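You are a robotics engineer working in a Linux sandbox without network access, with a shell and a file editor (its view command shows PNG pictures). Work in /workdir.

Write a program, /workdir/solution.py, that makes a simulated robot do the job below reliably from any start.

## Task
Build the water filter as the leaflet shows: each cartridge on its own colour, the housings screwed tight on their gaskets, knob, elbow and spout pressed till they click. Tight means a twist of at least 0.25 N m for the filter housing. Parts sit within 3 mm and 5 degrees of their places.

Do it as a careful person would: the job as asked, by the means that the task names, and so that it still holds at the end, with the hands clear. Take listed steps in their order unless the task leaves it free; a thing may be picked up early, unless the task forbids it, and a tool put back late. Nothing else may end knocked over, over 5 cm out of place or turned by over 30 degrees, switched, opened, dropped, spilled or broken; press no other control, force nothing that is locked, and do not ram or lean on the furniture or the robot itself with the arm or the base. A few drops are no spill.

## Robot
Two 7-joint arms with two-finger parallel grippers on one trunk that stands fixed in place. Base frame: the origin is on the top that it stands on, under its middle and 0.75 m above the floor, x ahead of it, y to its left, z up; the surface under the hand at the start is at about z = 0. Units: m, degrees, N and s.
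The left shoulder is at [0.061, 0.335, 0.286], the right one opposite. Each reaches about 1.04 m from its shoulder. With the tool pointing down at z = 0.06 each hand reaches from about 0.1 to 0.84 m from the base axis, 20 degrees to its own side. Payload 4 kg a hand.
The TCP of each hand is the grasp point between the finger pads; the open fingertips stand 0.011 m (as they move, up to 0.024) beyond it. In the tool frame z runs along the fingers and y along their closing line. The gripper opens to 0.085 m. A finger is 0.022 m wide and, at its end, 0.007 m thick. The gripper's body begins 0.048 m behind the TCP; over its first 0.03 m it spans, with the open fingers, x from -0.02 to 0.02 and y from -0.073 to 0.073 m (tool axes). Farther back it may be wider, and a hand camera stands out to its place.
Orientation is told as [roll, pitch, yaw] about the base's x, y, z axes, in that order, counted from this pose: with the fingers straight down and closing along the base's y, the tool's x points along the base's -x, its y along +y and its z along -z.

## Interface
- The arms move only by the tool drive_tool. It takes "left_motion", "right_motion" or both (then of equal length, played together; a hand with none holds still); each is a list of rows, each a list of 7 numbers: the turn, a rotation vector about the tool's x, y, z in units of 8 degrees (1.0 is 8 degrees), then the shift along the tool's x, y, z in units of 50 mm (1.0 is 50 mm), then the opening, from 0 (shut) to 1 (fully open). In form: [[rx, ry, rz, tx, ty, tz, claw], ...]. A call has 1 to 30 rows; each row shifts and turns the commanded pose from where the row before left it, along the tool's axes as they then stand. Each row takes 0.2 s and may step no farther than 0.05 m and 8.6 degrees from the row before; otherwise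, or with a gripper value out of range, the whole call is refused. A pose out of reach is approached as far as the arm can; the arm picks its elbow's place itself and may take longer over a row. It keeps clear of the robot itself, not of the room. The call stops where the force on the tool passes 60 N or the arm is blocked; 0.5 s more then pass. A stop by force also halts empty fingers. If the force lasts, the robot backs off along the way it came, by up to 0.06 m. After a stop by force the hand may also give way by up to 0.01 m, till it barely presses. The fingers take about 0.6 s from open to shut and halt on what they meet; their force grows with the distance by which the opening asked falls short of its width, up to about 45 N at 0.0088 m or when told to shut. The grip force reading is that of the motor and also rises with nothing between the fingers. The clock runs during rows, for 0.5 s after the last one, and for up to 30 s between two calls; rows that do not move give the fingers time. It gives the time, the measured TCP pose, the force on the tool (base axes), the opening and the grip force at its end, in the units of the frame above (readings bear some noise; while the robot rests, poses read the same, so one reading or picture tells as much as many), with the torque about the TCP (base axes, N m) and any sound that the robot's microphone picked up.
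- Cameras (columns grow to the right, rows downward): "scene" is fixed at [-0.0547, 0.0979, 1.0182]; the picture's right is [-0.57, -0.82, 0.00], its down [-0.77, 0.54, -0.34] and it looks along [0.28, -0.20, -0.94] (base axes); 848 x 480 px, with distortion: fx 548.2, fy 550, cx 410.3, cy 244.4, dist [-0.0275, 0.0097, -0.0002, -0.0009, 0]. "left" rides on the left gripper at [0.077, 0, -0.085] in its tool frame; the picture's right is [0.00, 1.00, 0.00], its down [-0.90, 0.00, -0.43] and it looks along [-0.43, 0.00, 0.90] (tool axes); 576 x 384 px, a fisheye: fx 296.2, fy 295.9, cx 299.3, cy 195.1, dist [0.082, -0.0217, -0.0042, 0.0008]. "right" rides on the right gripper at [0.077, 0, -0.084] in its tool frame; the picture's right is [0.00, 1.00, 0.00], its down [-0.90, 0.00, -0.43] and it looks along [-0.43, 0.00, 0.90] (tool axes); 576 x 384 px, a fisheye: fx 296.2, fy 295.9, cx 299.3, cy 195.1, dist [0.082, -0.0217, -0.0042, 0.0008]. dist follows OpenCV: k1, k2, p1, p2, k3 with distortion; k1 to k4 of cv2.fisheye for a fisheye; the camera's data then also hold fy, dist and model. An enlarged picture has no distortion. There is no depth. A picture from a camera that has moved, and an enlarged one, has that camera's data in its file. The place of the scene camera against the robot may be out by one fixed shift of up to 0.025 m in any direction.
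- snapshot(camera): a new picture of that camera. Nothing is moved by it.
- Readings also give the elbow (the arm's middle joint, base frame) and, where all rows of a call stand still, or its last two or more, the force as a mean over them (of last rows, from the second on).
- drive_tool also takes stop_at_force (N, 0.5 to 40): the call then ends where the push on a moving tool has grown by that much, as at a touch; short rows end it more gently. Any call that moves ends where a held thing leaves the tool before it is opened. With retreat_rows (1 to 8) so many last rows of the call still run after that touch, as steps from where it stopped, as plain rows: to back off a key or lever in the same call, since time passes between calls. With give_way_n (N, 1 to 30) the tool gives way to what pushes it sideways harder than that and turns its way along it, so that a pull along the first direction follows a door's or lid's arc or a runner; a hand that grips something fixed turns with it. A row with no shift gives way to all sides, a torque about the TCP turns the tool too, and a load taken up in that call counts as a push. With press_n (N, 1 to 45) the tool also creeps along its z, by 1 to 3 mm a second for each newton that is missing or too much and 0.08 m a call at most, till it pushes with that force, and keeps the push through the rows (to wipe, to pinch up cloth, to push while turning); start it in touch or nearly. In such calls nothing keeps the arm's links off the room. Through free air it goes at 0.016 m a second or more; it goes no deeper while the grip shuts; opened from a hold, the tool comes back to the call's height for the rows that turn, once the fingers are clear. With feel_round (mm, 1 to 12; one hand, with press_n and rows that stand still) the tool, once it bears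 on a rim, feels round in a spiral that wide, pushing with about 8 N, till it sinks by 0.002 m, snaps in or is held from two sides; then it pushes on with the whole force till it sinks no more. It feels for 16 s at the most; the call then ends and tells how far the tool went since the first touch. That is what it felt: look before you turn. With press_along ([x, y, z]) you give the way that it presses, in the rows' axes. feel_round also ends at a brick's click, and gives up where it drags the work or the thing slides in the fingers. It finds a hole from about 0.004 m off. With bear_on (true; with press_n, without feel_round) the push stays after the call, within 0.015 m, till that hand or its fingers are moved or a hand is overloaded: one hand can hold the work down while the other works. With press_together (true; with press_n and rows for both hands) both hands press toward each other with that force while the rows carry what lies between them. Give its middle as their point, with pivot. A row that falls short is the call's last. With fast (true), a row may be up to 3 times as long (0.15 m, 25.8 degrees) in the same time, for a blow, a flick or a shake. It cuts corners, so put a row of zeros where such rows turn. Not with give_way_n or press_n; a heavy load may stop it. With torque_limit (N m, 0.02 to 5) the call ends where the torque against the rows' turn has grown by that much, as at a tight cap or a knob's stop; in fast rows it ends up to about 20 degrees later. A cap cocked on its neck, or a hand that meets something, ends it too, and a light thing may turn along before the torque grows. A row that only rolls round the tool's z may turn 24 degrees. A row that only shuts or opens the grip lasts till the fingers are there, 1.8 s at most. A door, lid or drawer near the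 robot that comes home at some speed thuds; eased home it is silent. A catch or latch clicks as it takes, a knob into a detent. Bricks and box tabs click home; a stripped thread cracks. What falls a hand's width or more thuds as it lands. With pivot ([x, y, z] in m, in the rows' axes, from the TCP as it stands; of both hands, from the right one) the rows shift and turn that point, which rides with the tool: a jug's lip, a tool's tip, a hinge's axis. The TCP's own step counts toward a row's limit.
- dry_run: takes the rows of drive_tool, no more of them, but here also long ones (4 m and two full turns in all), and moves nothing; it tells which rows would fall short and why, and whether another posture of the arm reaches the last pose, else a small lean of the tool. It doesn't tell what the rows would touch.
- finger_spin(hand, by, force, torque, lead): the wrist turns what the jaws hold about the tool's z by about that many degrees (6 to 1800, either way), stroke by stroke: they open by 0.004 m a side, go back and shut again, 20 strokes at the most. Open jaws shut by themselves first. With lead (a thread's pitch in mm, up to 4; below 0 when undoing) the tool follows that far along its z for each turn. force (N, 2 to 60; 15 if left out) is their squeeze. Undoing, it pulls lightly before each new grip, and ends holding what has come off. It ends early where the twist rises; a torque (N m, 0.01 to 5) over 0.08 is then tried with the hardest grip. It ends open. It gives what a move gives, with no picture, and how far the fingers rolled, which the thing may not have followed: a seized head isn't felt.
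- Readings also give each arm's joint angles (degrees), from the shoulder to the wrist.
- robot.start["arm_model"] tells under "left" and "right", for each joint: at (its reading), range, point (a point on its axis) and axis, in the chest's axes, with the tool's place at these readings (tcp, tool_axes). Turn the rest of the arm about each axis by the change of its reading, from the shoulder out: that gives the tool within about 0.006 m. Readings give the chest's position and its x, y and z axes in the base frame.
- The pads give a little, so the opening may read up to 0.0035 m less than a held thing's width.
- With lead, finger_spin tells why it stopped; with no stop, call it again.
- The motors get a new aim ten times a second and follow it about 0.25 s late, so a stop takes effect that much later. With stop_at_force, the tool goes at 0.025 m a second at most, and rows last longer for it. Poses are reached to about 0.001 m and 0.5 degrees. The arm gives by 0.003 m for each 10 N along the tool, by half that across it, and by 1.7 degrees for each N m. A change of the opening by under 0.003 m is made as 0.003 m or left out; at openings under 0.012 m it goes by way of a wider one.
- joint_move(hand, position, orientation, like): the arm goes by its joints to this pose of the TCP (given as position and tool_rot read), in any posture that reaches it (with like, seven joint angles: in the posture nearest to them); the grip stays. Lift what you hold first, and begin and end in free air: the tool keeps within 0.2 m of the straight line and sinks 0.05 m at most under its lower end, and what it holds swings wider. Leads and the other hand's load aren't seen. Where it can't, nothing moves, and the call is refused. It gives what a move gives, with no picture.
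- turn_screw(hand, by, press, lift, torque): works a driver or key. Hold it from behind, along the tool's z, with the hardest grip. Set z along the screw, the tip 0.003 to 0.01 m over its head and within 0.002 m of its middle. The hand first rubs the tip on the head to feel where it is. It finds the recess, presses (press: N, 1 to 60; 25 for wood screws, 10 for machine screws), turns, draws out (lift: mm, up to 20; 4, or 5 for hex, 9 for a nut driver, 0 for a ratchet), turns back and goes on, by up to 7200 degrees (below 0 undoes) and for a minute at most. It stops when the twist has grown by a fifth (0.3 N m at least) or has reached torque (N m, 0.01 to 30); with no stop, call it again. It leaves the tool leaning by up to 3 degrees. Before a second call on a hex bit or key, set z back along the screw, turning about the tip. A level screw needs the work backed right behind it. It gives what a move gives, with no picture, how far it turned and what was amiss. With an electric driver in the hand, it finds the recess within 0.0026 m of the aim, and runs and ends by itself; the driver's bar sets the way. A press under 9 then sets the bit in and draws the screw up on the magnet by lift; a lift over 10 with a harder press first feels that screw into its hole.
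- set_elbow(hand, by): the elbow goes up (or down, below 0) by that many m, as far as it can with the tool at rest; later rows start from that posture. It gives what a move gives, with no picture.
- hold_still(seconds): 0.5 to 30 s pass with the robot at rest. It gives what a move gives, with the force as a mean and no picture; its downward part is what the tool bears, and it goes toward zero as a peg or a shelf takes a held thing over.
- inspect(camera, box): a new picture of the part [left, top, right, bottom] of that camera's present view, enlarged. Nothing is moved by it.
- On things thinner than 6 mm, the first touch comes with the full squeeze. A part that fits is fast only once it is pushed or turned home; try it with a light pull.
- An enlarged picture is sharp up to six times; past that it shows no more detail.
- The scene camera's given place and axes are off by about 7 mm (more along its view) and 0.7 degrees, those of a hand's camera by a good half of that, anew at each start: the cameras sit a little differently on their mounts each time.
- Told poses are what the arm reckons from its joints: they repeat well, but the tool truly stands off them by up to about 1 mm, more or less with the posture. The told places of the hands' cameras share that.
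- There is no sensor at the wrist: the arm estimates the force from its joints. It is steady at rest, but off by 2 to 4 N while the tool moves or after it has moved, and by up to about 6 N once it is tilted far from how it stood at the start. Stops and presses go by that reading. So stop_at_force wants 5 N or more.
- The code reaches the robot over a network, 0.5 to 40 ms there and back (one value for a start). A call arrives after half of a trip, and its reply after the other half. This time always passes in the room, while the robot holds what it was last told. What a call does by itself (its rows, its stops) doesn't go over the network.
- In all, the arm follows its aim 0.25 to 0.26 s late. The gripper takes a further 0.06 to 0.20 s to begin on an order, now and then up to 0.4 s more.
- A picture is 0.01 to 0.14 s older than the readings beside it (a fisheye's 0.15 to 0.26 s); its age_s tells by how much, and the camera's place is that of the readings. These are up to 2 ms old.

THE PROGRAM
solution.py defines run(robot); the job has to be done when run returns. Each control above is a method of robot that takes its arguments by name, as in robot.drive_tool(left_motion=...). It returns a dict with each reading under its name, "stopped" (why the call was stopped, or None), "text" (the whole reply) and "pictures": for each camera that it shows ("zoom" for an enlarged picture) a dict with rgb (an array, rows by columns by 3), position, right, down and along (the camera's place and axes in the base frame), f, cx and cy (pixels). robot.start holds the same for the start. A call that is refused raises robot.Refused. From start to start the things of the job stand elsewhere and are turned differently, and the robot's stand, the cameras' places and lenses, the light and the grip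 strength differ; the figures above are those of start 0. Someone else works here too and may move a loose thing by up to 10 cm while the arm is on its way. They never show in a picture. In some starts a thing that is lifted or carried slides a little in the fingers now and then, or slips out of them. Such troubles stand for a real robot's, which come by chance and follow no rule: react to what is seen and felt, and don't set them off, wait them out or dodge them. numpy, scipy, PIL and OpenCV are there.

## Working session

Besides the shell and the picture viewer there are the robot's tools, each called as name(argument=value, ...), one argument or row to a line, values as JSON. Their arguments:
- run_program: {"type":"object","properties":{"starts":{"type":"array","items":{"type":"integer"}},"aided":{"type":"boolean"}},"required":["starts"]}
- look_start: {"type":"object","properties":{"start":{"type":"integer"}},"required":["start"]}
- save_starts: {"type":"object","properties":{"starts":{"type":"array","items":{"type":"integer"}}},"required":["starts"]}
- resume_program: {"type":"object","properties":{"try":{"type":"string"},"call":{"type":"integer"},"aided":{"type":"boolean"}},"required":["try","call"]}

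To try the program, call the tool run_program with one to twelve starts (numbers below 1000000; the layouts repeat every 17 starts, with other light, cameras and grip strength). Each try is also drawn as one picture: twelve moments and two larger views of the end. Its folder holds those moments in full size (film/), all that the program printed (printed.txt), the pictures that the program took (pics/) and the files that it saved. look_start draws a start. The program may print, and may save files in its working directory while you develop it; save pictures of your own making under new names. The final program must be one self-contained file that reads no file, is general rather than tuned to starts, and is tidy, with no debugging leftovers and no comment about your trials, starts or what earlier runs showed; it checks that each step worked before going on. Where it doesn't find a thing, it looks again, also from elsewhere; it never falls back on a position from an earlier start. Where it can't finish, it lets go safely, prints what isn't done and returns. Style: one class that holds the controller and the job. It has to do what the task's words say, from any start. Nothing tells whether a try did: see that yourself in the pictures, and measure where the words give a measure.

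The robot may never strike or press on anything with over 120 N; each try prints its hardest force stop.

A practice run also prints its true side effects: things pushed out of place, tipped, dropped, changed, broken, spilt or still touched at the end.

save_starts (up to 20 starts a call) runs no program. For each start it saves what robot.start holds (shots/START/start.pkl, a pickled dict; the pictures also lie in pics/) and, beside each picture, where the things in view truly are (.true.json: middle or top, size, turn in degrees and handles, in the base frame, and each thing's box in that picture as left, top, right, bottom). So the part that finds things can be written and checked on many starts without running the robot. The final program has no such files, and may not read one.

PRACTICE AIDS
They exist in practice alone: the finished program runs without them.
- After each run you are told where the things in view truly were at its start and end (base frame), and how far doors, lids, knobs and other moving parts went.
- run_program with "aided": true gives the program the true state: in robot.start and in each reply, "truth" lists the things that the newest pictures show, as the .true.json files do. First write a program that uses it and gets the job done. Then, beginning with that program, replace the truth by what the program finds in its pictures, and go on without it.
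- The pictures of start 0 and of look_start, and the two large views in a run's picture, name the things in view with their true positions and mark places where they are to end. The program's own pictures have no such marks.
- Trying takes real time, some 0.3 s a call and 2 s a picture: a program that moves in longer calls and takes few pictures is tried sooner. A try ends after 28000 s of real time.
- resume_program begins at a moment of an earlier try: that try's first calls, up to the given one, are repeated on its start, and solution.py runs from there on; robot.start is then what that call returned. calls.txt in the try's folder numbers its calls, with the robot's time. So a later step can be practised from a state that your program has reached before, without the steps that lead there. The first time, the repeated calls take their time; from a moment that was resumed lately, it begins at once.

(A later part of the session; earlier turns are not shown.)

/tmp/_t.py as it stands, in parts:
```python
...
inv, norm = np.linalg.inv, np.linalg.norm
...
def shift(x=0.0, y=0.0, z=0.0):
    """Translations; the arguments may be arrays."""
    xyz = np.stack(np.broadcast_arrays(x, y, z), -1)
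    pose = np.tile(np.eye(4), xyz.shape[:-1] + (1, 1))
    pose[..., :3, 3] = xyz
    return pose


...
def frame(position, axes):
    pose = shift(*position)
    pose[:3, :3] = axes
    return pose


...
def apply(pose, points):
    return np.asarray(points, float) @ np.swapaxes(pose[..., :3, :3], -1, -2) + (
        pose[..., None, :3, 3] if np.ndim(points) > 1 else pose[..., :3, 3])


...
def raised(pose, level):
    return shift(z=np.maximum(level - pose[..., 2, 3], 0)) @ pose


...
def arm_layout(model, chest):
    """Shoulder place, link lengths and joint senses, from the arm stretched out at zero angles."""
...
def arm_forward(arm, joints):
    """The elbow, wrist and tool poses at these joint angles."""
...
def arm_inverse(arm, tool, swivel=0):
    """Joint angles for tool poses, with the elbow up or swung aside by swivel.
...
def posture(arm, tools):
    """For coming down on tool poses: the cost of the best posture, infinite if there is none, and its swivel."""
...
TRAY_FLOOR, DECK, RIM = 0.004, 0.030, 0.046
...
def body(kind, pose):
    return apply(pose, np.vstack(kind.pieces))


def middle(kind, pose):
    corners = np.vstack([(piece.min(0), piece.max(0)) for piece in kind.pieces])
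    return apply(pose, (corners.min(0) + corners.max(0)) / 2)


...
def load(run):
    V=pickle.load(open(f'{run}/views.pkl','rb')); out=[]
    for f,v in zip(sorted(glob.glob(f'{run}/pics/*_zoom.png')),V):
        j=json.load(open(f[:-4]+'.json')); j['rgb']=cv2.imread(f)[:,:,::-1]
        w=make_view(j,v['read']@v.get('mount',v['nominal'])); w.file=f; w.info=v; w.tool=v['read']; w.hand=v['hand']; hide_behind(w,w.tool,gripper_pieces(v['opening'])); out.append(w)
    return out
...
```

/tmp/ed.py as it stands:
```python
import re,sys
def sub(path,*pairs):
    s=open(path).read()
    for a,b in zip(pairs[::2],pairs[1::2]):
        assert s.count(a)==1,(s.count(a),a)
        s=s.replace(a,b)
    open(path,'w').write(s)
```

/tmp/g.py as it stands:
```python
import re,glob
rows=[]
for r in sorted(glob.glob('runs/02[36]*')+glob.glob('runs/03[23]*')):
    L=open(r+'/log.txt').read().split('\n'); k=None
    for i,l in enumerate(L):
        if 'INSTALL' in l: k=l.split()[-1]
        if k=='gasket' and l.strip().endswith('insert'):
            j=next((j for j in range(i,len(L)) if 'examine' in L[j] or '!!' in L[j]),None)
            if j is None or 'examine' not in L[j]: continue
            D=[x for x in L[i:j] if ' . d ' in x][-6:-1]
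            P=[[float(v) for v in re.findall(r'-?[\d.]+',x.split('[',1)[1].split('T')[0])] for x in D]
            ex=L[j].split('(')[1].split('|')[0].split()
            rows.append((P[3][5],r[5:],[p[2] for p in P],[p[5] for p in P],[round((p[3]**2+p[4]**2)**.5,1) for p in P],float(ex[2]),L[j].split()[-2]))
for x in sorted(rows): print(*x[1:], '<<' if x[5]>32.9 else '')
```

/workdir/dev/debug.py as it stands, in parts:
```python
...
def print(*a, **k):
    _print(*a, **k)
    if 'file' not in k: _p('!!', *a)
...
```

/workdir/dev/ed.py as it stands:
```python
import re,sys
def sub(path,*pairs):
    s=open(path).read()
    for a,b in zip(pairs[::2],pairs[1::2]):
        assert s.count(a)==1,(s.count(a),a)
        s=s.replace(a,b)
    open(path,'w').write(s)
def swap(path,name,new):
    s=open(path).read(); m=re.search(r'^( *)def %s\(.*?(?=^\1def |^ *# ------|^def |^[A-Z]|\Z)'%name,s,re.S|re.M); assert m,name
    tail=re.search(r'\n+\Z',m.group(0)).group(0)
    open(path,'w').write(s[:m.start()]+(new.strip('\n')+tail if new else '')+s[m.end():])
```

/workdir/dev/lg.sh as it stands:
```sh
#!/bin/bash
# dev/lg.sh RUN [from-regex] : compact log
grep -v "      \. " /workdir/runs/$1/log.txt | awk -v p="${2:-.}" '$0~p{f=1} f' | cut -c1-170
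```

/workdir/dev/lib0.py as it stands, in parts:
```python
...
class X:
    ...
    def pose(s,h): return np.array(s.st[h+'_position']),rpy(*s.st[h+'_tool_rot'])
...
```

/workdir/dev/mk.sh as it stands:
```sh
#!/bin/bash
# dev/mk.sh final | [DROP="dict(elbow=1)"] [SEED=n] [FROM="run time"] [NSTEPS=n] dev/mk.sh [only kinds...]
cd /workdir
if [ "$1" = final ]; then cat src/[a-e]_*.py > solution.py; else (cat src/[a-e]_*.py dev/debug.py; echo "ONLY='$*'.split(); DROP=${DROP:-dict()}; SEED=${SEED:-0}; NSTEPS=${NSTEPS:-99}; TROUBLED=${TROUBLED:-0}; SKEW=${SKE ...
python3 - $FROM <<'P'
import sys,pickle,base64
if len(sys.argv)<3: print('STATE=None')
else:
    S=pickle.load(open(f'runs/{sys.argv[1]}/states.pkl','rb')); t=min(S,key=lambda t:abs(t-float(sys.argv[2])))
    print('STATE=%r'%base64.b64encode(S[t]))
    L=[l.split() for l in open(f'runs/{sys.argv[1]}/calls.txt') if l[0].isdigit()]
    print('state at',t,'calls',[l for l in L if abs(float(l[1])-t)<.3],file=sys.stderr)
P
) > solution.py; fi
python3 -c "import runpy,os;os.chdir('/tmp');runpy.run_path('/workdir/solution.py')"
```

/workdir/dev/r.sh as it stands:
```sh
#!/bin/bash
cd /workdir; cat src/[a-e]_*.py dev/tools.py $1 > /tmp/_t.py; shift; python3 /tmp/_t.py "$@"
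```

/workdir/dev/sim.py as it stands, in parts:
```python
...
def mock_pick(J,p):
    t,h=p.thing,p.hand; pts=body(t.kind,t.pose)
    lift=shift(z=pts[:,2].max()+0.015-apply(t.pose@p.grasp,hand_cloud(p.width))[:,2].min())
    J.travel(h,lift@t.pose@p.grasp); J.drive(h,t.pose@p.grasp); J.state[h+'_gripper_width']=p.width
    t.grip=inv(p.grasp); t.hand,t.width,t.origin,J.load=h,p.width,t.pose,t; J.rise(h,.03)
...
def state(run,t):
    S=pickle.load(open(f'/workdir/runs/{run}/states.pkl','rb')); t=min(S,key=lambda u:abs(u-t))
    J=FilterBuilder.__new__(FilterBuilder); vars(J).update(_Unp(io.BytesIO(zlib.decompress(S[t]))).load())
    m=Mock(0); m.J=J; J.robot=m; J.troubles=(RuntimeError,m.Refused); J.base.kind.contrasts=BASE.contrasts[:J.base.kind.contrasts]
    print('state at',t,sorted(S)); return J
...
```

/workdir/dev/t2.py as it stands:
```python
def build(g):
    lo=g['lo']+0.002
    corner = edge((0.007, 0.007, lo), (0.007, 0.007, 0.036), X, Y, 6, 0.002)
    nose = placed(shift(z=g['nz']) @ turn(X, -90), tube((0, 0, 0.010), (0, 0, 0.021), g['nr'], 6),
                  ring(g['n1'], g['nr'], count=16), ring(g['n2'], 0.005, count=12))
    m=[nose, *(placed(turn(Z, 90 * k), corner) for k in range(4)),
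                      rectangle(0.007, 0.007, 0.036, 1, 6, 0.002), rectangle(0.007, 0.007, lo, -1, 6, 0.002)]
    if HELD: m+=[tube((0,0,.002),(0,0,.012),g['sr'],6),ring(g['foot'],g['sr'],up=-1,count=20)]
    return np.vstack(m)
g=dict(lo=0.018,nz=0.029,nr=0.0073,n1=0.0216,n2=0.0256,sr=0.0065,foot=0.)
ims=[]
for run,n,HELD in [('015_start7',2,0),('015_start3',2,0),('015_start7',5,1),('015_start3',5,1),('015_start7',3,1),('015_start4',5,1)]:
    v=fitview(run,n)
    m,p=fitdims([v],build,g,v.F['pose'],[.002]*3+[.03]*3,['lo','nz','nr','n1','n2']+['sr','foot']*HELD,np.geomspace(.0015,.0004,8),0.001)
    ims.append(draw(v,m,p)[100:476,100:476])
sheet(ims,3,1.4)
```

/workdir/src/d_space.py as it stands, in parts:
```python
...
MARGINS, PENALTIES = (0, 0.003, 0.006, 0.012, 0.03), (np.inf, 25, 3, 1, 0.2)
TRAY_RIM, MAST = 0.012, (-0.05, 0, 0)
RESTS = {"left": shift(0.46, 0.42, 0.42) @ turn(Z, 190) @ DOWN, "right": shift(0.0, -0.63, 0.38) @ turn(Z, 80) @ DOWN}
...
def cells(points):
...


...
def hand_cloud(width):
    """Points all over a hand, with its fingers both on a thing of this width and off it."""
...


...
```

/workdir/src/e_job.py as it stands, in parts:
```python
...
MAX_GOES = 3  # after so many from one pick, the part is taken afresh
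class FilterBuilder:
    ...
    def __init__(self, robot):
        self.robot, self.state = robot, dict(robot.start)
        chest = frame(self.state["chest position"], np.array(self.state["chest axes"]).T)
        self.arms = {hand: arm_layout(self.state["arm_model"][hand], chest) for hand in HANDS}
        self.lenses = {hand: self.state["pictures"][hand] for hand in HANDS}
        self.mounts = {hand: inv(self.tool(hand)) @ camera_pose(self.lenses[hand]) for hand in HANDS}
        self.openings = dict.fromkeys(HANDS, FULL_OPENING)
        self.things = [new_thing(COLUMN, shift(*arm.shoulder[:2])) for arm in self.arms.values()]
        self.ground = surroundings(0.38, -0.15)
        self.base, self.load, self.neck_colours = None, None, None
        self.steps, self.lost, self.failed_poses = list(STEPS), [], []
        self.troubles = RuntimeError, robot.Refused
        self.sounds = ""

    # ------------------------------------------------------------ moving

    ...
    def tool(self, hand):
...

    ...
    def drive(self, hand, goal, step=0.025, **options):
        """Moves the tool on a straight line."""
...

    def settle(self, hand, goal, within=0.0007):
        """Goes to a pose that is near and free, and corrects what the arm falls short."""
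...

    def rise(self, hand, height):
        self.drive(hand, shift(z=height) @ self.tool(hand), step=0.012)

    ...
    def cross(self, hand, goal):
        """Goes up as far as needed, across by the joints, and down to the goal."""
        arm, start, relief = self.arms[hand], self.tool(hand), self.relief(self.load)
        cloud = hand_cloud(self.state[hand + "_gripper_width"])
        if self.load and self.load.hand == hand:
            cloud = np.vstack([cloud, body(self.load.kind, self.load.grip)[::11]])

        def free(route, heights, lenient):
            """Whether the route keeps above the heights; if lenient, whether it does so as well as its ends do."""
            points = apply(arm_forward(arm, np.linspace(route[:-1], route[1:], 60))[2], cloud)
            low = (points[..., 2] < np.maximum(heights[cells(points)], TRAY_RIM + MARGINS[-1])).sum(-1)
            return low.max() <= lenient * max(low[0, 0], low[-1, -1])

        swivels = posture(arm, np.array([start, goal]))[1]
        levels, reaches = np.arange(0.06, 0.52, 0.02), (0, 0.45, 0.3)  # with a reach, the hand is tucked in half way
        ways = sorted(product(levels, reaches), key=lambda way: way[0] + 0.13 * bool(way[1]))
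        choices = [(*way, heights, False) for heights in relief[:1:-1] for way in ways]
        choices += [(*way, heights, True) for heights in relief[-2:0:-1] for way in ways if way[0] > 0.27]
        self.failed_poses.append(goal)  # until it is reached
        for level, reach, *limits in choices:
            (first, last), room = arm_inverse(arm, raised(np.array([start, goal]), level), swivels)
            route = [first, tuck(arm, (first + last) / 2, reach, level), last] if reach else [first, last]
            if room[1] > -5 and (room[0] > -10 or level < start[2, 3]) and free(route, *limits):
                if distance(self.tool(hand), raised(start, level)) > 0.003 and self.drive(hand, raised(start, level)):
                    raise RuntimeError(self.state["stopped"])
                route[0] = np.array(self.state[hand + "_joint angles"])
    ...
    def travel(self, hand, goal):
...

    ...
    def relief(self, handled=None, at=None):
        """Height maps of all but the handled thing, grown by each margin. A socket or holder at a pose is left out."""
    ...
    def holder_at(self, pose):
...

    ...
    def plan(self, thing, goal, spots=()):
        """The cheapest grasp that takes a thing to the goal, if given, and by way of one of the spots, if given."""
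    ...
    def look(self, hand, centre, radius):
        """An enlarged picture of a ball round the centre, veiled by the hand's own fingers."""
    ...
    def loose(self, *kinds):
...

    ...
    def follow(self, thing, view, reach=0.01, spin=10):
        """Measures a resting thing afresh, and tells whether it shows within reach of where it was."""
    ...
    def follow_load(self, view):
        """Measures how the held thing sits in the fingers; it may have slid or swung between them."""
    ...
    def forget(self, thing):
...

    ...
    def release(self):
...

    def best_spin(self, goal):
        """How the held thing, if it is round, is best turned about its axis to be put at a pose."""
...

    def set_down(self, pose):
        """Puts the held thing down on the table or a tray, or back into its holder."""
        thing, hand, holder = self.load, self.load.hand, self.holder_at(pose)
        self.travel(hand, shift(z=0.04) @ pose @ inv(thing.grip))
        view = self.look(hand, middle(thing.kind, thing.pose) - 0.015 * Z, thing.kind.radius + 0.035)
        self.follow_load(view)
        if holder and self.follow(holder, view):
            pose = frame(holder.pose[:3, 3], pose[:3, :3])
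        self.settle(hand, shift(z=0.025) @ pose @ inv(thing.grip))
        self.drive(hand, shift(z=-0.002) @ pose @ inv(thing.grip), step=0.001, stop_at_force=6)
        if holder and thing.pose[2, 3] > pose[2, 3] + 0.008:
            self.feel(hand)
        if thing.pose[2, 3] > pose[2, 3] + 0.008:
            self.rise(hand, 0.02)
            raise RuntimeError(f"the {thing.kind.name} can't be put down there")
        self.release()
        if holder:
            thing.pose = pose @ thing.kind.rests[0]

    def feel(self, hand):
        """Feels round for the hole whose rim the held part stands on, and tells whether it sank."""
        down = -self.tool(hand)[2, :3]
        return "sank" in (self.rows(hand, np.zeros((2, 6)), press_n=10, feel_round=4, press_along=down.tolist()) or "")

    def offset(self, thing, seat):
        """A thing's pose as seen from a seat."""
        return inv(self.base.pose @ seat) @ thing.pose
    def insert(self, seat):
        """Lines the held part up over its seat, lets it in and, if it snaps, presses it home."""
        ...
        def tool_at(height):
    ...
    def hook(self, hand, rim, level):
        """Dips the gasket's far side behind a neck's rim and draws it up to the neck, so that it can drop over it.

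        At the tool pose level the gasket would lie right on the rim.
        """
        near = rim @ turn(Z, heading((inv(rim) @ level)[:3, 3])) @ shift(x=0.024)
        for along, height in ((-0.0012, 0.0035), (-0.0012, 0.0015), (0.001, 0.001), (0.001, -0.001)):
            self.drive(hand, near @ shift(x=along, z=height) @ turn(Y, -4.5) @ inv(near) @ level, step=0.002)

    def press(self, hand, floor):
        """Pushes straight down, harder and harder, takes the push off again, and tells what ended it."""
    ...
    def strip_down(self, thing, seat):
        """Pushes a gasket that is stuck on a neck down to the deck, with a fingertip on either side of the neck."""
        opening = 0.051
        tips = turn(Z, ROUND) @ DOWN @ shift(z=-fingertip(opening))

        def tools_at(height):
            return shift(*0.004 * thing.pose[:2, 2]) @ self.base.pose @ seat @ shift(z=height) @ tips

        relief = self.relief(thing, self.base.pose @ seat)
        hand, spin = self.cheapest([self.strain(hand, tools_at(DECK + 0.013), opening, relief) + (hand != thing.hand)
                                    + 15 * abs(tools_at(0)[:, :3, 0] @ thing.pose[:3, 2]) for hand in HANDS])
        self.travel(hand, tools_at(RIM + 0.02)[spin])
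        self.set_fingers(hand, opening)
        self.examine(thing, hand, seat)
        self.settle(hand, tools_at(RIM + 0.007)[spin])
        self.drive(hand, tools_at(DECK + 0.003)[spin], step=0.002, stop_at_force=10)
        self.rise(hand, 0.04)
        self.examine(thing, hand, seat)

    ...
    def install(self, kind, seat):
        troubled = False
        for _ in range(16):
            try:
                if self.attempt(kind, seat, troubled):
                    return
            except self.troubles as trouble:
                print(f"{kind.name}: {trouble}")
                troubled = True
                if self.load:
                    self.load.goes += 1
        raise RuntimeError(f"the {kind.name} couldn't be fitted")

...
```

View /workdir/pics/a.png

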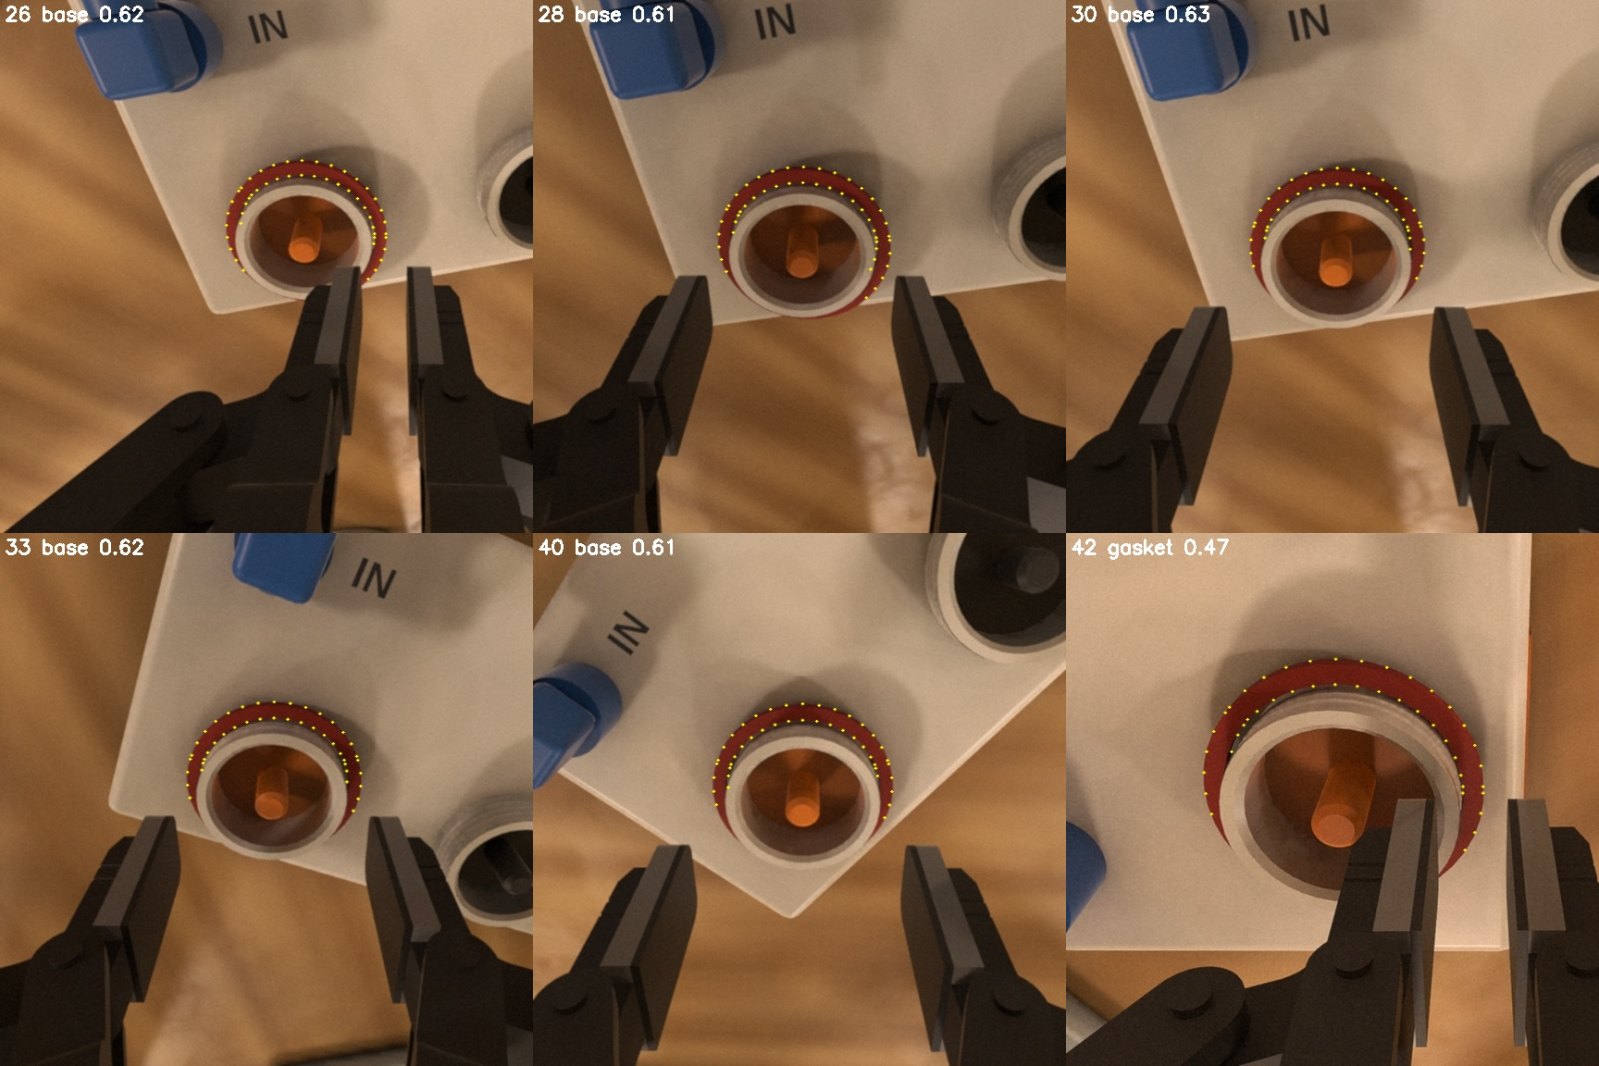

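```bash
cd /workdir; cp -r src /tmp/src_ctx11; cat > /tmp/e1.py <<'E'
import sys; sys.path.insert(0,'/workdir/dev')
from ed import sub, swap
P='/workdir/src/e_job.py'
sub(P,'''        self.drive(hand, tools_at(DECK + 0.003)[spin], step=0.002, stop_at_force=10)
''','''        self.drive(hand, tools_at(DECK + 0.003)[spin], step=0.002, stop_at_force=10)
        self.press(hand, tools_at(DECK + 0.004)[spin][2, 3])
''')
sub(P,'''        cloud = hand_cloud(self.state[hand + "_gripper_width"])
        if self.load and self.load.hand == hand:
            cloud = np.vstack([cloud, body(self.load.kind, self.load.grip)[::11]])

        def free(route, heights, lenient):
            """Whether the route keeps above the heights; if lenient, whether it does so as well as its ends do."""
            points = apply(arm_forward(arm, np.linspace(route[:-1], route[1:], 60))[2], cloud)
            low = (points[..., 2] < np.maximum(heights[cells(points)], TRAY_RIM + MARGINS[-1])).sum(-1)
            return low.max() <= lenient * max(low[0, 0], low[-1, -1])
''','''        held = body(self.load.kind, self.load.grip)[::11] if self.load and self.load.hand == hand else np.zeros((1, 3))
        cloud = np.vstack([hand_cloud(self.state[hand + "_gripper_width"]), held])

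        def free(route, heights, lenient):
            """Whether the route keeps above the heights (if lenient, as well as its ends do) and off the upper arm."""
            elbows, _, tools = arm_forward(arm, np.linspace(route[:-1], route[1:], 60))
            points, beside = apply(tools, cloud), apply(inv(elbows) @ tools, held)
            low = (points[..., 2] < np.maximum(heights[cells(points)], TRAY_RIM + MARGINS[-1])).sum(-1)
            rubs = (norm(beside[..., :2], axis=-1) < UPPER_ARM_ROOM) & (beside[..., 2] > -arm.links[0])
            return low.max() <= lenient * max(low[0, 0], low[-1, -1]) and not rubs.any()
''')
sub('/workdir/src/d_space.py','TRAY_RIM, MAST = 0.012, (-0.05, 0, 0)','TRAY_RIM, MAST, UPPER_ARM_ROOM = 0.012, (-0.05, 0, 0), 0.065')
E
python3 /tmp/e1.py; cat > /tmp/t1.py <<'E'
import pickle
S=pickle.load(open('/workdir/shots/8/start.pkl','rb'))
chest=frame(S["chest position"],np.array(S["chest axes"]).T)
arm=arm_layout(S['arm_model']['right'],chest); print(arm)
for l in open('/workdir/runs/033_start76/calls.txt'):
    w=l.split()
    if l[0].isdigit() and 1036<float(w[1])<1052: print(l[:200].rstrip())
E
dev/r.sh /tmp/t1.py; cat dev/sim.py | head -80
```

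```text
namespace(shoulder=array([ 0.0601, -0.3299,  0.2858]), links=array([0.4208, 0.3144, 0.3095]), sense=array([ 1.,  1., -1.,  1., -1.,  1., -1.]), limits=array([[-175.,  175.],
       [-126.,  126.],
       [-175.,  175.],
       [   2.,  145.],
       [-175.,  175.],
       [-117.,  117.],
       [-175.,  175.]]))
523 1036.1 s drive_tool
524 1037.1 s hold_still
525 1037.1 s inspect
526 1038.9 s drive_tool
527 1040.8 s drive_tool
528 1045.3 s drive_tool
529 1046.3 s drive_tool
530 1047.0 s drive_tool
531 1048.2 s drive_tool
532 1049.2 s drive_tool
533 1050.2 s drive_tool
import time
KN={k.name:k for k in PARTS}
class Mock:
    class Refused(Exception): pass
    def __init__(s,n): s.start=pickle.load(open(f'/workdir/shots/{n}/start.pkl','rb')); s.log=[]
    def put(s,hand,pose,q):
        J=s.J; return {hand+'_position':pose[:3,3].tolist(),hand+'_tool_rot':Rotation.from_matrix((pose@DOWN)[:3,:3]).as_euler('xyz',degrees=True).tolist(),hand+'_joint angles':list(q),'stopped':None,'text':''}
    def joint_move(s,hand,position,orientation,like):
        s.log.append((hand,np.array(s.J.state[hand+'_joint angles']),np.array(like)))
        return s.put(hand,arm_forward(s.J.arms[hand],like)[2],like)
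    def drive_tool(s,left_motion=None,right_motion=None,**o):
        hand='left' if left_motion else 'right'; p=s.J.tool(hand); q=np.array(s.J.state[hand+'_joint angles']); arm=s.J.arms[hand]
        for r in left_motion or right_motion:
            p=p@shift(*np.array(r[3:6])*.05)@frame((0,0,0),Rotation.from_rotvec(np.array(r[:3])*8,degrees=True).as_matrix())
        sw=np.arange(-60,61,5); Q,room=arm_inverse(arm,np.array([p]*len(sw)),sw); q=Q[norm(Q-q,axis=1).argmin()]
        return s.put(hand,p,q)
def world(s,rng):
    m=Mock(s); J=m.J=FilterBuilder(m); T=truth(s); b=[o for o in T if o['name'].endswith('base')][0]
    J.base=new_thing(BASE,shift(*b['centre'][:2])@turn(Z,b['yaw'])); J.things.append(J.base)
    J.ground=surroundings(body(BASE,J.base.pose)[:,0].max()+.012,J.base.pose[1,3])
    for o in sorted(T,key=lambda o:o.get('tilt',0)):
        k=KN.get(o['name'].split()[-1])
        if not k: continue
        P=shift(*o['centre'])@turn(Z,o['yaw'])@shift(*-middle(k,UPRIGHT))
        if o['tilt']>45:
            tr=cKDTree(np.vstack([body(t.kind,t.pose) for t in J.things]))
            for i in range(100):
                P=shift(*o['centre'])@turn(Z,rng.uniform(0,360))@turn(Y,90)@shift(*-middle(k,UPRIGHT))
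                if tr.query(body(k,P)[::5],distance_upper_bound=.02)[0].min()>.006: break
        if o['tilt']<45: P[2,3]=o['foot_top_z'][0]
        J.things.append(new_thing(k,P)); J.things[-1].colour=np.zeros(3)
    for h in HANDS:
        q=arm_inverse(J.arms[h],RESTS[h])[0]; J.state.update(m.put(h,RESTS[h],q))
    return J
def seat_it(J,t,seat):
    t.seat=seat@shift(z=t.kind.home); t.pose=J.base.pose@t.seat
def mock_pick(J,p):
    t,h=p.thing,p.hand; pts=body(t.kind,t.pose)
    lift=shift(z=pts[:,2].max()+0.015-apply(t.pose@p.grasp,hand_cloud(p.width))[:,2].min())
    J.travel(h,lift@t.pose@p.grasp); J.drive(h,t.pose@p.grasp); J.state[h+'_gripper_width']=p.width
    t.grip=inv(p.grasp); t.hand,t.width,t.origin,J.load=h,p.width,t.pose,t; J.rise(h,.03)
import zlib,io
class _Unp(pickle.Unpickler):
    def persistent_load(s,n): return KN[n] if isinstance(n,str) else [*NECKS,INLET,STEM,OUTLET][n]
def state(run,t):
    S=pickle.load(open(f'/workdir/runs/{run}/states.pkl','rb')); t=min(S,key=lambda u:abs(u-t))
    J=FilterBuilder.__new__(FilterBuilder); vars(J).update(_Unp(io.BytesIO(zlib.decompress(S[t]))).load())
    m=Mock(0); m.J=J; J.robot=m; J.troubles=(RuntimeError,m.Refused); J.base.kind.contrasts=BASE.contrasts[:J.base.kind.contrasts]
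    print('state at',t,sorted(S)); return J
def zoom(run,n,J,hand,opening=.085):
    f=sorted(glob.glob(f'/workdir/runs/{run}/pics/*_zoom.png'))[n-1]
    j=json.load(open(f[:-4]+'.json')); j['rgb']=cv2.imread(f)[:,:,::-1]
    st=pickle.load(open('/workdir/shots/0/start.pkl','rb')); l=J.lenses[hand]
    F=[q for q in pickle.load(open(f'/workdir/runs/{run}/fits.pkl','rb')) if q['name']!='x' and abs(np.linalg.norm(inv(q['tool'])@q['camera']-J.mounts[hand]))<1e-4][0]
    g=sorted(glob.glob(f'/workdir/runs/{run}/pics/*_zoom.png'))[F['pic']-1]; k=json.load(open(g[:-4]+'.json'))
    return f,j,F,k
```

```bash
cd /workdir; cat > /tmp/e1.py <<'E'
import sys; sys.path.insert(0,'/workdir/dev')
from ed import sub, swap
P='/workdir/src/e_job.py'
sub(P,'''            rubs = (norm(beside[..., :2], axis=-1) < UPPER_ARM_ROOM) & (beside[..., 2] > -arm.links[0])
            return low.max() <= lenient * max(low[0, 0], low[-1, -1]) and not rubs.any()
''','''            room = norm(beside - np.clip(beside[..., 2:], -arm.links[0], 0) * Z, axis=-1).min()
            return low.max() <= lenient * max(low[0, 0], low[-1, -1]) and room > UPPER_ARM_ROOM
''')
E
python3 /tmp/e1.py; cat dev/sim.py > /tmp/t1.py; cat >> /tmp/t1.py <<'E'
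J=state('033_start76',996.8)
k,seat=J.steps[0]; goal=J.base.pose@seat@shift(z=k.home)
spots=[np.array(s) for s in [[0.45, -0.53, 0.0], [0.2046, -0.4354, 0.0],[0.24, -0.44, 0.0], [0.23, -0.54, 0.0], [0.46, 0.2, 0.0], [0.41, 0.29, 0.0]]]
t=J.loose(k)[0]; p=J.plan(t,goal,spots); print(p.cost,p.hand,(t.pose@p.grasp)[:3,3],t.pose[:3,2], J.plan(t,goal).cost)
t.pose=shift(.0057,-.001,.001)@t.pose
mock_pick(J,p); arm=J.arms['right']
for z in (.07,.15,.2,.25,.28,.3,.32,.34,.36,.386):
    T=raised(J.tool('right'),z); q=arm_inverse(arm,T)[0]; e=arm_forward(arm,q)[0]; b=apply(inv(e)@T,body(k,t.grip))
    print(z,q.round(),norm(b-np.clip(b[:,2:],-arm.links[0],0)*Z,axis=1).min(), norm(apply(T,body(k,t.grip))[:,:2]-arm.shoulder[:2],axis=1).min())
J.robot.log.clear()
J.travel('right',shift(z=.04)@p.stop@J.best_spin(p.stop)@inv(t.grip))
for h,a,b in J.robot.log: print(h,arm_forward(J.arms[h],a)[2][:3,3],arm_forward(J.arms[h],b)[2][:3,3])
E
dev/r.sh /tmp/t1.py
```

```text
Traceback (most recent call last):
  File "/tmp/_t.py", line 1746, in <module>
    J=state('033_start76',996.8)
  File "/tmp/_t.py", line 1736, in state
    J=FilterBuilder.__new__(FilterBuilder); vars(J).update(_Unp(io.BytesIO(zlib.decompress(S[t]))).load())
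                                                           ~~~~~~~~~~~~~~~~~~~~~~~~~~~~~~~~~~~~~~~~~~~~^^
  File "/tmp/_t.py", line 1733, in persistent_load
    def persistent_load(s,n): return KN[n] if isinstance(n,str) else [*NECKS,INLET,STEM,OUTLET][n]
                                     ~~^^^
KeyError: 'holder2'
```

```bash
cd /workdir; sed -i "s/^KN={k.name:k for k in PARTS}/KN={k.name:k for k in PARTS}; KN2={**KN,'holder':HOLDERS['spout'],'holder2':HOLDERS['elbow']}/; s/return KN\[n\] if isinstance/return KN2[n] if isinstance/" dev/sim.py; (cat dev/sim.py; sed -n '/^J=state(.033/,$p' /tmp/t1.py) > /tmp/t2.py; dev/r.sh /tmp/t2.py
```

```text
state at 996.8 [88.4, 191.0, 240.1, 281.3, 333.5, 395.4, 450.9, 490.8, 542.1, 734.4, 805.7, 996.8, 1065.6, 1082.2, 1094.5, 1107.9, 1120.6, 1132.8, 1148.0, 1161.8, 1174.3, 1188.6, 1201.2, 1213.0, 1226.5, 1240.0, 1252.3]
10.799458029998311 right [-0.0026 -0.4479  0.0356] [ 0.4611  0.8873 -0.0014] inf
0.07 [-117.   43.   -0.  125.   -1.   58.   -0.] 0.20321070313130626 0.05504414821276371
0.15 [-117.   31.   -0.  123.   -1.   72.   -0.] 0.12806090211256674 0.05504414821276371
0.2 [-117.   24.   -0.  120.   -1.   82.   -0.] 0.08567509929444037 0.05504414821276371
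0.25 [-117.   18.   -0.  117.   -1.   91.   -0.] 0.05723632729728843 0.05504414821276371
0.28 [-117.   15.   -0.  114.   -1.   97.   -1.] 0.04950763383113737 0.05504414821276371
0.3 [-117.   13.   -0.  112.   -1.  101.   -1.] 0.045770351951307936 0.05504414821276371
0.32 [-117.   12.   -0.  109.   -1.  105.   -1.] 0.042979575267886434 0.05504414821276371
0.34 [-117.   10.   -0.  107.   -1.  109.   -1.] 0.040973919274596746 0.05504414821276371
0.36 [-117.    9.   -0.  105.   -1.  112.   -1.] 0.03958231393249792 0.05504414821276371
0.386 [-117.    8.   -0.  101.   -1.  117.   -1.] 0.038408241920824 0.05504414821276371Traceback (most recent call last):
  File "/tmp/_t.py", line 1756, in <module>
    J.travel('right',shift(z=.04)@p.stop@J.best_spin(p.stop)@inv(t.grip))
    ~~~~~~~~^^^^^^^^^^^^^^^^^^^^^^^^^^^^^^^^^^^^^^^^^^^^^^^^^^^^^^^^^^^^^
  File "/tmp/_t.py", line 895, in travel
    self.cross(hand, goal)
    ~~~~~~~~~~^^^^^^^^^^^^
  File "/tmp/_t.py", line 865, in cross
    raise RuntimeError(f"there is no free way for the {hand} hand")
RuntimeError: there is no free way for the right hand
```

```bash
cd /workdir; cat > /tmp/e1.py <<'E'
import sys,re; sys.path.insert(0,'/workdir/dev')
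from ed import sub, swap
P='/workdir/src/e_job.py'
s=open(P).read()
a=s.index('        def free(route'); b=s.index('        swivels = posture(arm, np.array([start')
s=s[:a]+'''        def free(route, heights, lenient):
            """Whether the route is clear. If lenient, it may come as near to tall things as its ends do."""
            elbows, _, tools = arm_forward(arm, np.linspace(route[:-1], route[1:], 60))
            points, beside = apply(tools, cloud), apply(inv(elbows) @ tools, held)
            under = np.maximum(heights[cells(points)], TRAY_RIM + MARGINS[-1])
            low = points[..., 2] < under
            allowed = max(low[0, 0].sum(), low[-1, -1].sum()) if lenient and (under[low] > TALL).all() else 0
            off_arm = norm(beside - np.clip(beside[..., 2:], -arm.links[0], 0) * Z, axis=-1)
            return low.sum(-1).max() <= allowed and off_arm.min() > UPPER_ARM_ROOM

'''+s[b:]
open(P,'w').write(s)
sub(P,"for heights in relief[-2:0:-1] for way in ways if way[0] > 0.27]","for heights in relief[-2:0:-1] for way in ways]")
sub('/workdir/src/d_space.py','TRAY_RIM, MAST, UPPER_ARM_ROOM = 0.012, (-0.05, 0, 0), 0.065','TRAY_RIM, TALL, UPPER_ARM_ROOM, MAST = 0.012, 0.22, 0.065, (-0.05, 0, 0)')
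swap(P,'set_down','''    def set_down(self, pose):
        """Puts the held thing down on the table or a tray, or back into its holder.

        If it touches too soon it is lifted again; in the end it is let go all the same, and looked for afresh.
        """
        thing, hand, holder = self.load, self.load.hand, self.holder_at(pose)
        self.travel(hand, shift(z=0.04) @ pose @ inv(thing.grip))
        view = self.look(hand, middle(thing.kind, thing.pose) - 0.015 * Z, thing.kind.radius + 0.035)
        shows = self.follow_load(view)
        if holder and self.follow(holder, view):
            pose = frame(holder.pose[:3, 3], pose[:3, :3])
        if shows:
            self.settle(hand, shift(z=0.025) @ pose @ inv(thing.grip))
        self.drive(hand, shift(z=-0.002) @ pose @ inv(thing.grip), step=0.001, stop_at_force=6)
        if holder and thing.pose[2, 3] > pose[2, 3] + 0.008:
            self.feel(hand)
        down = thing.pose[2, 3] < pose[2, 3] + 0.008
        if not down and thing.goes <= MAX_GOES:
            self.rise(hand, 0.02)
            raise RuntimeError(f"the {thing.kind.name} can't be put down there")
        self.release()
        if not down:
            self.forget(thing)
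        elif holder:
            thing.pose = pose @ thing.kind.rests[0]
''')
E
python3 /tmp/e1.py;  dev/r.sh /tmp/t2.py | tail -8; grep -n "def set_down" -A32 src/e_job.py | tail -8; python3 /tmp/g.py | awk 'NR%4==0' | cut -c1-200
```

```text
0.28 [-117.   15.   -0.  114.   -1.   97.   -1.] 0.04950763383113737 0.05504414821276371
0.3 [-117.   13.   -0.  112.   -1.  101.   -1.] 0.045770351951307936 0.05504414821276371
0.32 [-117.   12.   -0.  109.   -1.  105.   -1.] 0.042979575267886434 0.05504414821276371
0.34 [-117.   10.   -0.  107.   -1.  109.   -1.] 0.040973919274596746 0.05504414821276371
0.36 [-117.    9.   -0.  105.   -1.  112.   -1.] 0.03958231393249792 0.05504414821276371
0.386 [-117.    8.   -0.  101.   -1.  117.   -1.] 0.038408241920824 0.05504414821276371
right [ 0.0031 -0.4489  0.08  ] [ 0.0992 -0.6538  0.3207]
right [ 0.0992 -0.6538  0.3207] [ 0.2212 -0.4588  0.08  ]
616-
617-    def feel(self, hand):
618-        """Feels round for the hole whose rim the held part stands on, and tells whether it sank."""
619-        down = -self.tool(hand)[2, :3]
620-        return "sank" in (self.rows(hand, np.zeros((2, 6)), press_n=10, feel_round=4, press_along=down.tolist()) or "")
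621-
622-    def offset(self, thing, seat):
623-        """A thing's pose as seen from a seat."""
023_start41 [72.8, 70.4, 70.6, 70.5, 70.9] [-0.7, -0.9, -0.2, 3.0, -0.5] [2.7, 2.4, 1.9, 1.6, 1.5] 40.1 1.1 <<
032_start74 [72.7, 71.3, 70.9, 70.7, 70.9] [-0.2, 0.4, -1.0, 3.7, -0.9] [0.4, 1.3, 1.2, 1.4, 1.7] 29.8 0.1 
023_start36 [73.6, 70.8, 70.7, 70.7, 71.0] [0.2, 0.0, 1.7, 3.9, 4.4] [0.9, 0.4, 0.9, 0.5, 1.0] 29.8 0.2 
026_start56 [73.8, 70.8, 70.8, 70.7, 70.8] [0.3, 2.9, 2.1, 4.0, 4.5] [2.4, 3.1, 2.4, 3.5, 3.1] 28.7 0.4 
026_start52 [73.0, 70.2, 70.8, 70.8, 70.9] [-1.2, 1.0, 0.2, 4.2, -1.4] [3.4, 1.0, 2.4, 2.5, 2.8] 30.1 0.3 
033_start76 [73.1, 70.6, 70.7, 70.6, 70.8] [-0.4, 1.2, 0.5, 4.4, -0.1] [1.9, 1.3, 0.4, 1.4, 0.6] 30.0 0.4 
023_start38 [73.0, 70.7, 70.7, 70.2, 70.5] [-0.2, 0.8, -0.5, 4.5, 0.0] [2.1, 2.5, 3.4, 4.5, 2.4] 30.0 0.2 
032_start70 [73.6, 71.1, 70.6, 70.8, 71.0] [-0.8, 0.0, 1.3, 4.6, -0.4] [0.8, 1.0, 1.3, 0.5, 0.8] 30.4 0.6 
023_start42 [72.5, 71.9, 70.6, 70.6, 70.9] [0.8, 1.2, 1.6, 4.7, 1.3] [0.9, 2.1, 0.2, 2.6, 0.7] 29.5 0.4 
033_start68 [73.4, 70.1, 70.3, 70.2, 70.4] [1.2, 2.7, 0.9, 4.9, 1.7] [1.6, 0.9, 0.5, 1.3, 0.8] 30.1 0.3 
033_start69 [73.2, 70.7, 71.6, 70.5, 70.8] [0.5, 0.8, 0.0, 5.1, 3.2] [0.4, 0.4, 1.3, 3.0, 0.9] 29.6 0.0 
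026_start55 [72.0, 72.0, 70.5, 70.4, 70.7] [1.0, 1.5, 2.9, 5.5, 1.5] [0.6, 0.7, 0.5, 0.7, 0.5] 29.8 0.3 
033_start76 [72.2, 71.4, 70.9, 70.7, 71.1] [0.2, -0.4, 1.9, 5.5, 0.5] [0.5, 0.2, 1.8, 1.8, 0.4] 38.6 5.6 <<
033_start79 [73.2, 70.8, 70.6, 70.4, 70.6] [1.8, 1.6, 1.0, 5.9, 1.1] [1.4, 2.4, 1.9, 1.6, 1.8] 30.4 0.4 
033_start69 [73.3, 71.4, 70.7, 70.8, 71.0] [0.2, 1.3, 3.3, 6.1, 1.4] [0.2, 0.8, 2.1, 1.3, 0.8] 29.7 0.3 
032_start70 [73.4, 71.0, 70.8, 70.8, 71.1] [0.4, 1.1, 2.1, 6.3, 0.9] [0.8, 0.2, 1.2, 2.6, 0.9] 38.7 2.3 <<
032_start74 [72.6, 71.1, 71.0, 70.8, 71.3] [-0.3, -0.2, 2.1, 6.7, 0.6] [2.6, 1.1, 1.4, 1.6, 0.9] 34.8 11.1 <<
033_start72 [72.5, 71.3, 70.7, 70.7, 70.9] [0.1, 0.2, 2.5, 7.3, 1.4] [0.6, 0.8, 0.2, 2.0, 1.3] 30.0 0.6 
032_start84 [72.4, 71.1, 70.6, 70.7, 70.9] [-0.2, 0.9, 3.1, 7.4, 0.4] [0.4, 0.4, 1.1, 0.3, 1.6] 29.9 0.2 
033_start73 [72.8, 70.9, 71.0, 70.9, 71.3] [1.1, 2.3, 3.6, 8.2, 2.2] [0.6, 0.4, 0.8, 2.8, 0.9] 30.0 0.6 
033_start68 [72.9, 70.7, 70.5, 70.6, 70.7] [-2.0, 0.4, 5.0, 9.7, 1.2] [1.3, 1.5, 3.5, 3.6, 2.5] 31.2 1.0 
```

```bash
cd /workdir; cat > /tmp/e1.py <<'E'
import sys,re; sys.path.insert(0,'/workdir/dev')
from ed import sub, swap
P='/workdir/src/e_job.py'
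sub(P,"((-0.0012, 0.0035), (-0.0012, 0.0015), (0.001, 0.001), (0.001, -0.001))","((-0.0012, 0.0035), (-0.0012, 0.002), (0.001, 0.0018))")
E
python3 /tmp/e1.py; FROM="033_start71 287.3" NSTEPS=3 dev/mk.sh; grep -n "287.3" runs/033_start71/calls.txt
```

```text
171:171 287.3 s hold_still
172:172 287.3 s inspectstate at 287.3 calls [['171', '287.3', 's', 'hold_still'], ['172', '287.3', 's', 'inspect']]
```

resume_program(
  try="033_start71",
  call=172,
)

```text
start 71: the program ran to its end; ended at 692 s after 234 calls; force stops 0; side effects: none; picture: runs/034_start71/film.png
truly, at the start (base frame, m): water filter base middle [0.369, -0.139, 0.028], turned -36.0 degrees; housing gasket middle [0.347, 0.071, 0.014], turned 0.0 degrees; sediment cartridge middle [0.247, 0.155, 0.047], turned 0.0 degrees; housing gasket middle [0.347, 0.155, 0.014], turned 0.0 degrees; carbon cartridge middle [0.247, 0.239, 0.047], turned 0.0 degrees; housing gasket middle [0.347, 0.239, 0.014], turned 0.0 degrees; mineral cartridge middle [0.247, 0.071, 0.047], turned 0.0 degrees; filter housing middle [0.253, -0.369, 0.054], turned 180.0 degrees; filter housing middle [0.161, -0.473, 0.028], turned 92.0 degrees; filter housing middle [0.253, -0.541, 0.054], turned 180.0 degrees; swivel spout middle [0.355, -0.536, 0.073], turned -180.0 degrees; inlet elbow middle [0.355, -0.439, 0.023], turned 180.0 degrees; tap knob middle [0.355, -0.365, 0.015], turned 180.0 degrees; water filter leaflet middle [0.632, -0.132, 0.133], turned -90.0 degrees; filter housing tray middle [0.305, -0.455, 0.011], turned 180.0 degrees; spray bottle trigger middle [0.5, -0.799, 0.097], turned to -0.0 degrees (shut 0.0, open 20.0)
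truly, at the end (base frame, m): water filter base middle [0.369, -0.139, 0.028], turned -36.0 degrees; housing gasket middle [0.35, 0.071, 0.014], turned 0.0 degrees; sediment cartridge middle [0.25, 0.154, 0.047], turned 0.0 degrees; housing gasket middle [0.282, -0.11, 0.036], turned -13.0 degrees; carbon cartridge middle [0.251, 0.238, 0.047], turned 0.0 degrees; housing gasket middle [0.35, 0.239, 0.014], turned 0.0 degrees; mineral cartridge middle [0.25, 0.07, 0.047], turned 0.0 degrees; filter housing middle [0.253, -0.369, 0.054], turned 180.0 degrees; filter housing middle [0.161, -0.473, 0.028], turned 92.0 degrees; filter housing middle [0.253, -0.541, 0.054], turned 180.0 degrees; swivel spout middle [0.355, -0.536, 0.073], turned -180.0 degrees; inlet elbow middle [0.31, -0.034, 0.049], turned -37.0 degrees; tap knob middle [0.429, -0.132, 0.053], turned -136.0 degrees
truly, parts that move: spray bottle trigger turns from 0 (shut) to 20 (open) degrees: -0 at the start, -0 to -0 on the way, -0 at the end
gasket: the gasket doesn't sit right
gasket: the gasket doesn't sit right
gasket: the left hand met something
gasket: the right hand met something
gasket: the left hand met something
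gasket: the left hand met something
gasket: the right hand met something
gasket: the left hand met something
gasket: the right hand met something
gasket: the left hand met something
gasket: the left hand met something
gasket: the right hand met something
gasket: the right hand met something
gasket: the left hand met something
gasket: the left hand met something
gasket: the left hand met something
Stopped, as the gasket couldn't be fitted. Not done: gasket, gasket, gasket
```

```bash
cd /workdir; awk '$1>=315 && $1<=345' runs/034_start71/log.txt | cut -c1-150 | head -50; dev/lg.sh 034_start71 | head -24
```

```text
 319.6       . j l 0 [459.5, 420.3, 420.0] F [1.1, -1.4, -1.1] T 0.11 w 0.0853 q [1, 3] 
 323.5       . j r 0 [356.4, -489.4, 240.2] F [0.6, -1.2, -0.4] T 0.02 w 0.0508 q [0, 15] 
 327.3       . j r 0 [281.3, -109.8, 119.8] F [0.4, 0.1, -1.5] T -0.01 w 0.0508 q [-3, 28] 
 328.2       . d r 2 [281.4, -110.4, 85.8] F [0.5, 1.2, -0.3] T 0.06 w 0.0508 q [-3, 26] 
 329.2    follow base #6 0.66 True d (-0.7 -0.5 0.1|0.0 -0.0 -0.2)
 329.2    examine #7 0.62 (0.5 0.1 34.3|0.3 0.2 -0.0) lean 0.4 False
 331.3       . d r 1 [280.5, -110.4, 72.9] F [0.3, 0.7, -0.8] T 0.01 w 0.0508 q [-3, 26] 
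 331.3       . settled (-0.2 -0.2 0.2|-0.2 0.3 0.2)
 334.1       . d r 10 [280.7, -110.3, 58.1] F [-0.6, 1.4, 0.5] T -0.05 w 0.0508 q [-2, 26] 10 row 10 (right hand): touch
 334.1    press clicked
 335.4       . d r 4 [280.8, -110.1, 98.0] F [0.1, 0.4, -0.9] T 0.0 w 0.0508 q [-4, 26] 
 336.4    follow base #8 0.70 True d (-0.1 -0.2 -0.0|-0.0 0.0 -0.1)
 336.4    examine #9 0.64 (0.6 0.1 34.1|-0.0 0.1 -0.0) lean 0.1 False
 336.4 !! gasket: the gasket doesn't sit right
 336.4   find_base
 338.7       . d r 1 [281.0, -110.0, 120.8] F [0.8, 1.1, -0.2] T 0.04 w 0.0508 q [-4, 27] 
 342.5       . j r 0 [355.4, -493.2, 241.7] F [1.5, 1.8, -1.1] T -0.08 w 0.0508 q [0, 15] 
 287.3 resumed 287.3
 287.3 INSTALL gasket
 287.3   strip_down
 292.4    follow base #1 0.65 True d (-0.0 -0.2 -0.0|0.0 0.0 -0.1)
 292.4    examine #2 0.60 (0.5 0.2 34.4|0.2 0.2 -0.0) lean 0.3 False
 297.9    press clicked
 300.2    follow base #3 0.70 True d (0.1 0.1 0.0|0.0 -0.0 0.1)
 300.2    examine #4 0.63 (0.6 0.1 34.2|-0.0 0.0 0.0) lean 0.1 False
 300.2 !! gasket: the gasket doesn't sit right
 300.2   find_base
 314.7    follow base #5 0.72 True d (0.5 0.8 0.0|-0.0 -0.0 0.2)
 314.7   strip_down
 329.2    follow base #6 0.66 True d (-0.7 -0.5 0.1|0.0 -0.0 -0.2)
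 329.2    examine #7 0.62 (0.5 0.1 34.3|0.3 0.2 -0.0) lean 0.4 False
 334.1    press clicked
 336.4    follow base #8 0.70 True d (-0.1 -0.2 -0.0|-0.0 0.0 -0.1)
 336.4    examine #9 0.64 (0.6 0.1 34.1|-0.0 0.1 -0.0) lean 0.1 False
 336.4 !! gasket: the gasket doesn't sit right
 336.4   find_base
 351.1    follow base #10 0.72 True d (0.6 0.9 0.0|-0.0 -0.0 0.2)
 351.1   plan gasket left cost 4.4 tilt 0 w 0.006 [ 0.2812 -0.1106  0.0349] lean 0 
 357.7    follow gasket #11 0.46 True d (0.4 1.7 0.5|0.6 -0.3 -0.0)
 361.6 !! gasket: the left hand met something
 361.6   find_base
```

```bash
cd /workdir; cat > /tmp/e1.py <<'E'
import sys,re; sys.path.insert(0,'/workdir/dev')
from ed import sub, swap
P='/workdir/src/e_job.py'
sub(P,'''    def rise(self, hand, height):''','''    def touch_down(self, hand, goal):
        """Creeps toward a pose till something is touched. Sounds count from here on."""
        self.sounds = ""
        self.drive(hand, goal, step=0.001, stop_at_force=7)

    def rise(self, hand, height):''')
sub(P,'''        self.sounds = ""
        self.drive(hand, tool_at(bottom - 0.001), step=0.001, stop_at_force=7)
''','''        self.touch_down(hand, tool_at(bottom - 0.001))
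''')
sub(P,'''        self.sounds = ""
        self.drive(hand, shift(z=-0.003) @ thing.pose @ tip, step=0.001, stop_at_force=7)
''','''        self.touch_down(hand, shift(z=-0.003) @ thing.pose @ tip)
''')
sub(P,'''        self.drive(hand, tools_at(DECK + 0.003)[spin], step=0.002, stop_at_force=10)
''','''        self.touch_down(hand, tools_at(DECK + 0.003)[spin])
''')
E
python3 /tmp/e1.py; FROM="033_start71 287.3" NSTEPS=1 dev/mk.sh; sed -i 's/for _ in range(16):/for _ in range(2):/' solution.py
```

```text
state at 287.3 calls [['171', '287.3', 's', 'hold_still'], ['172', '287.3', 's', 'inspect']]
```

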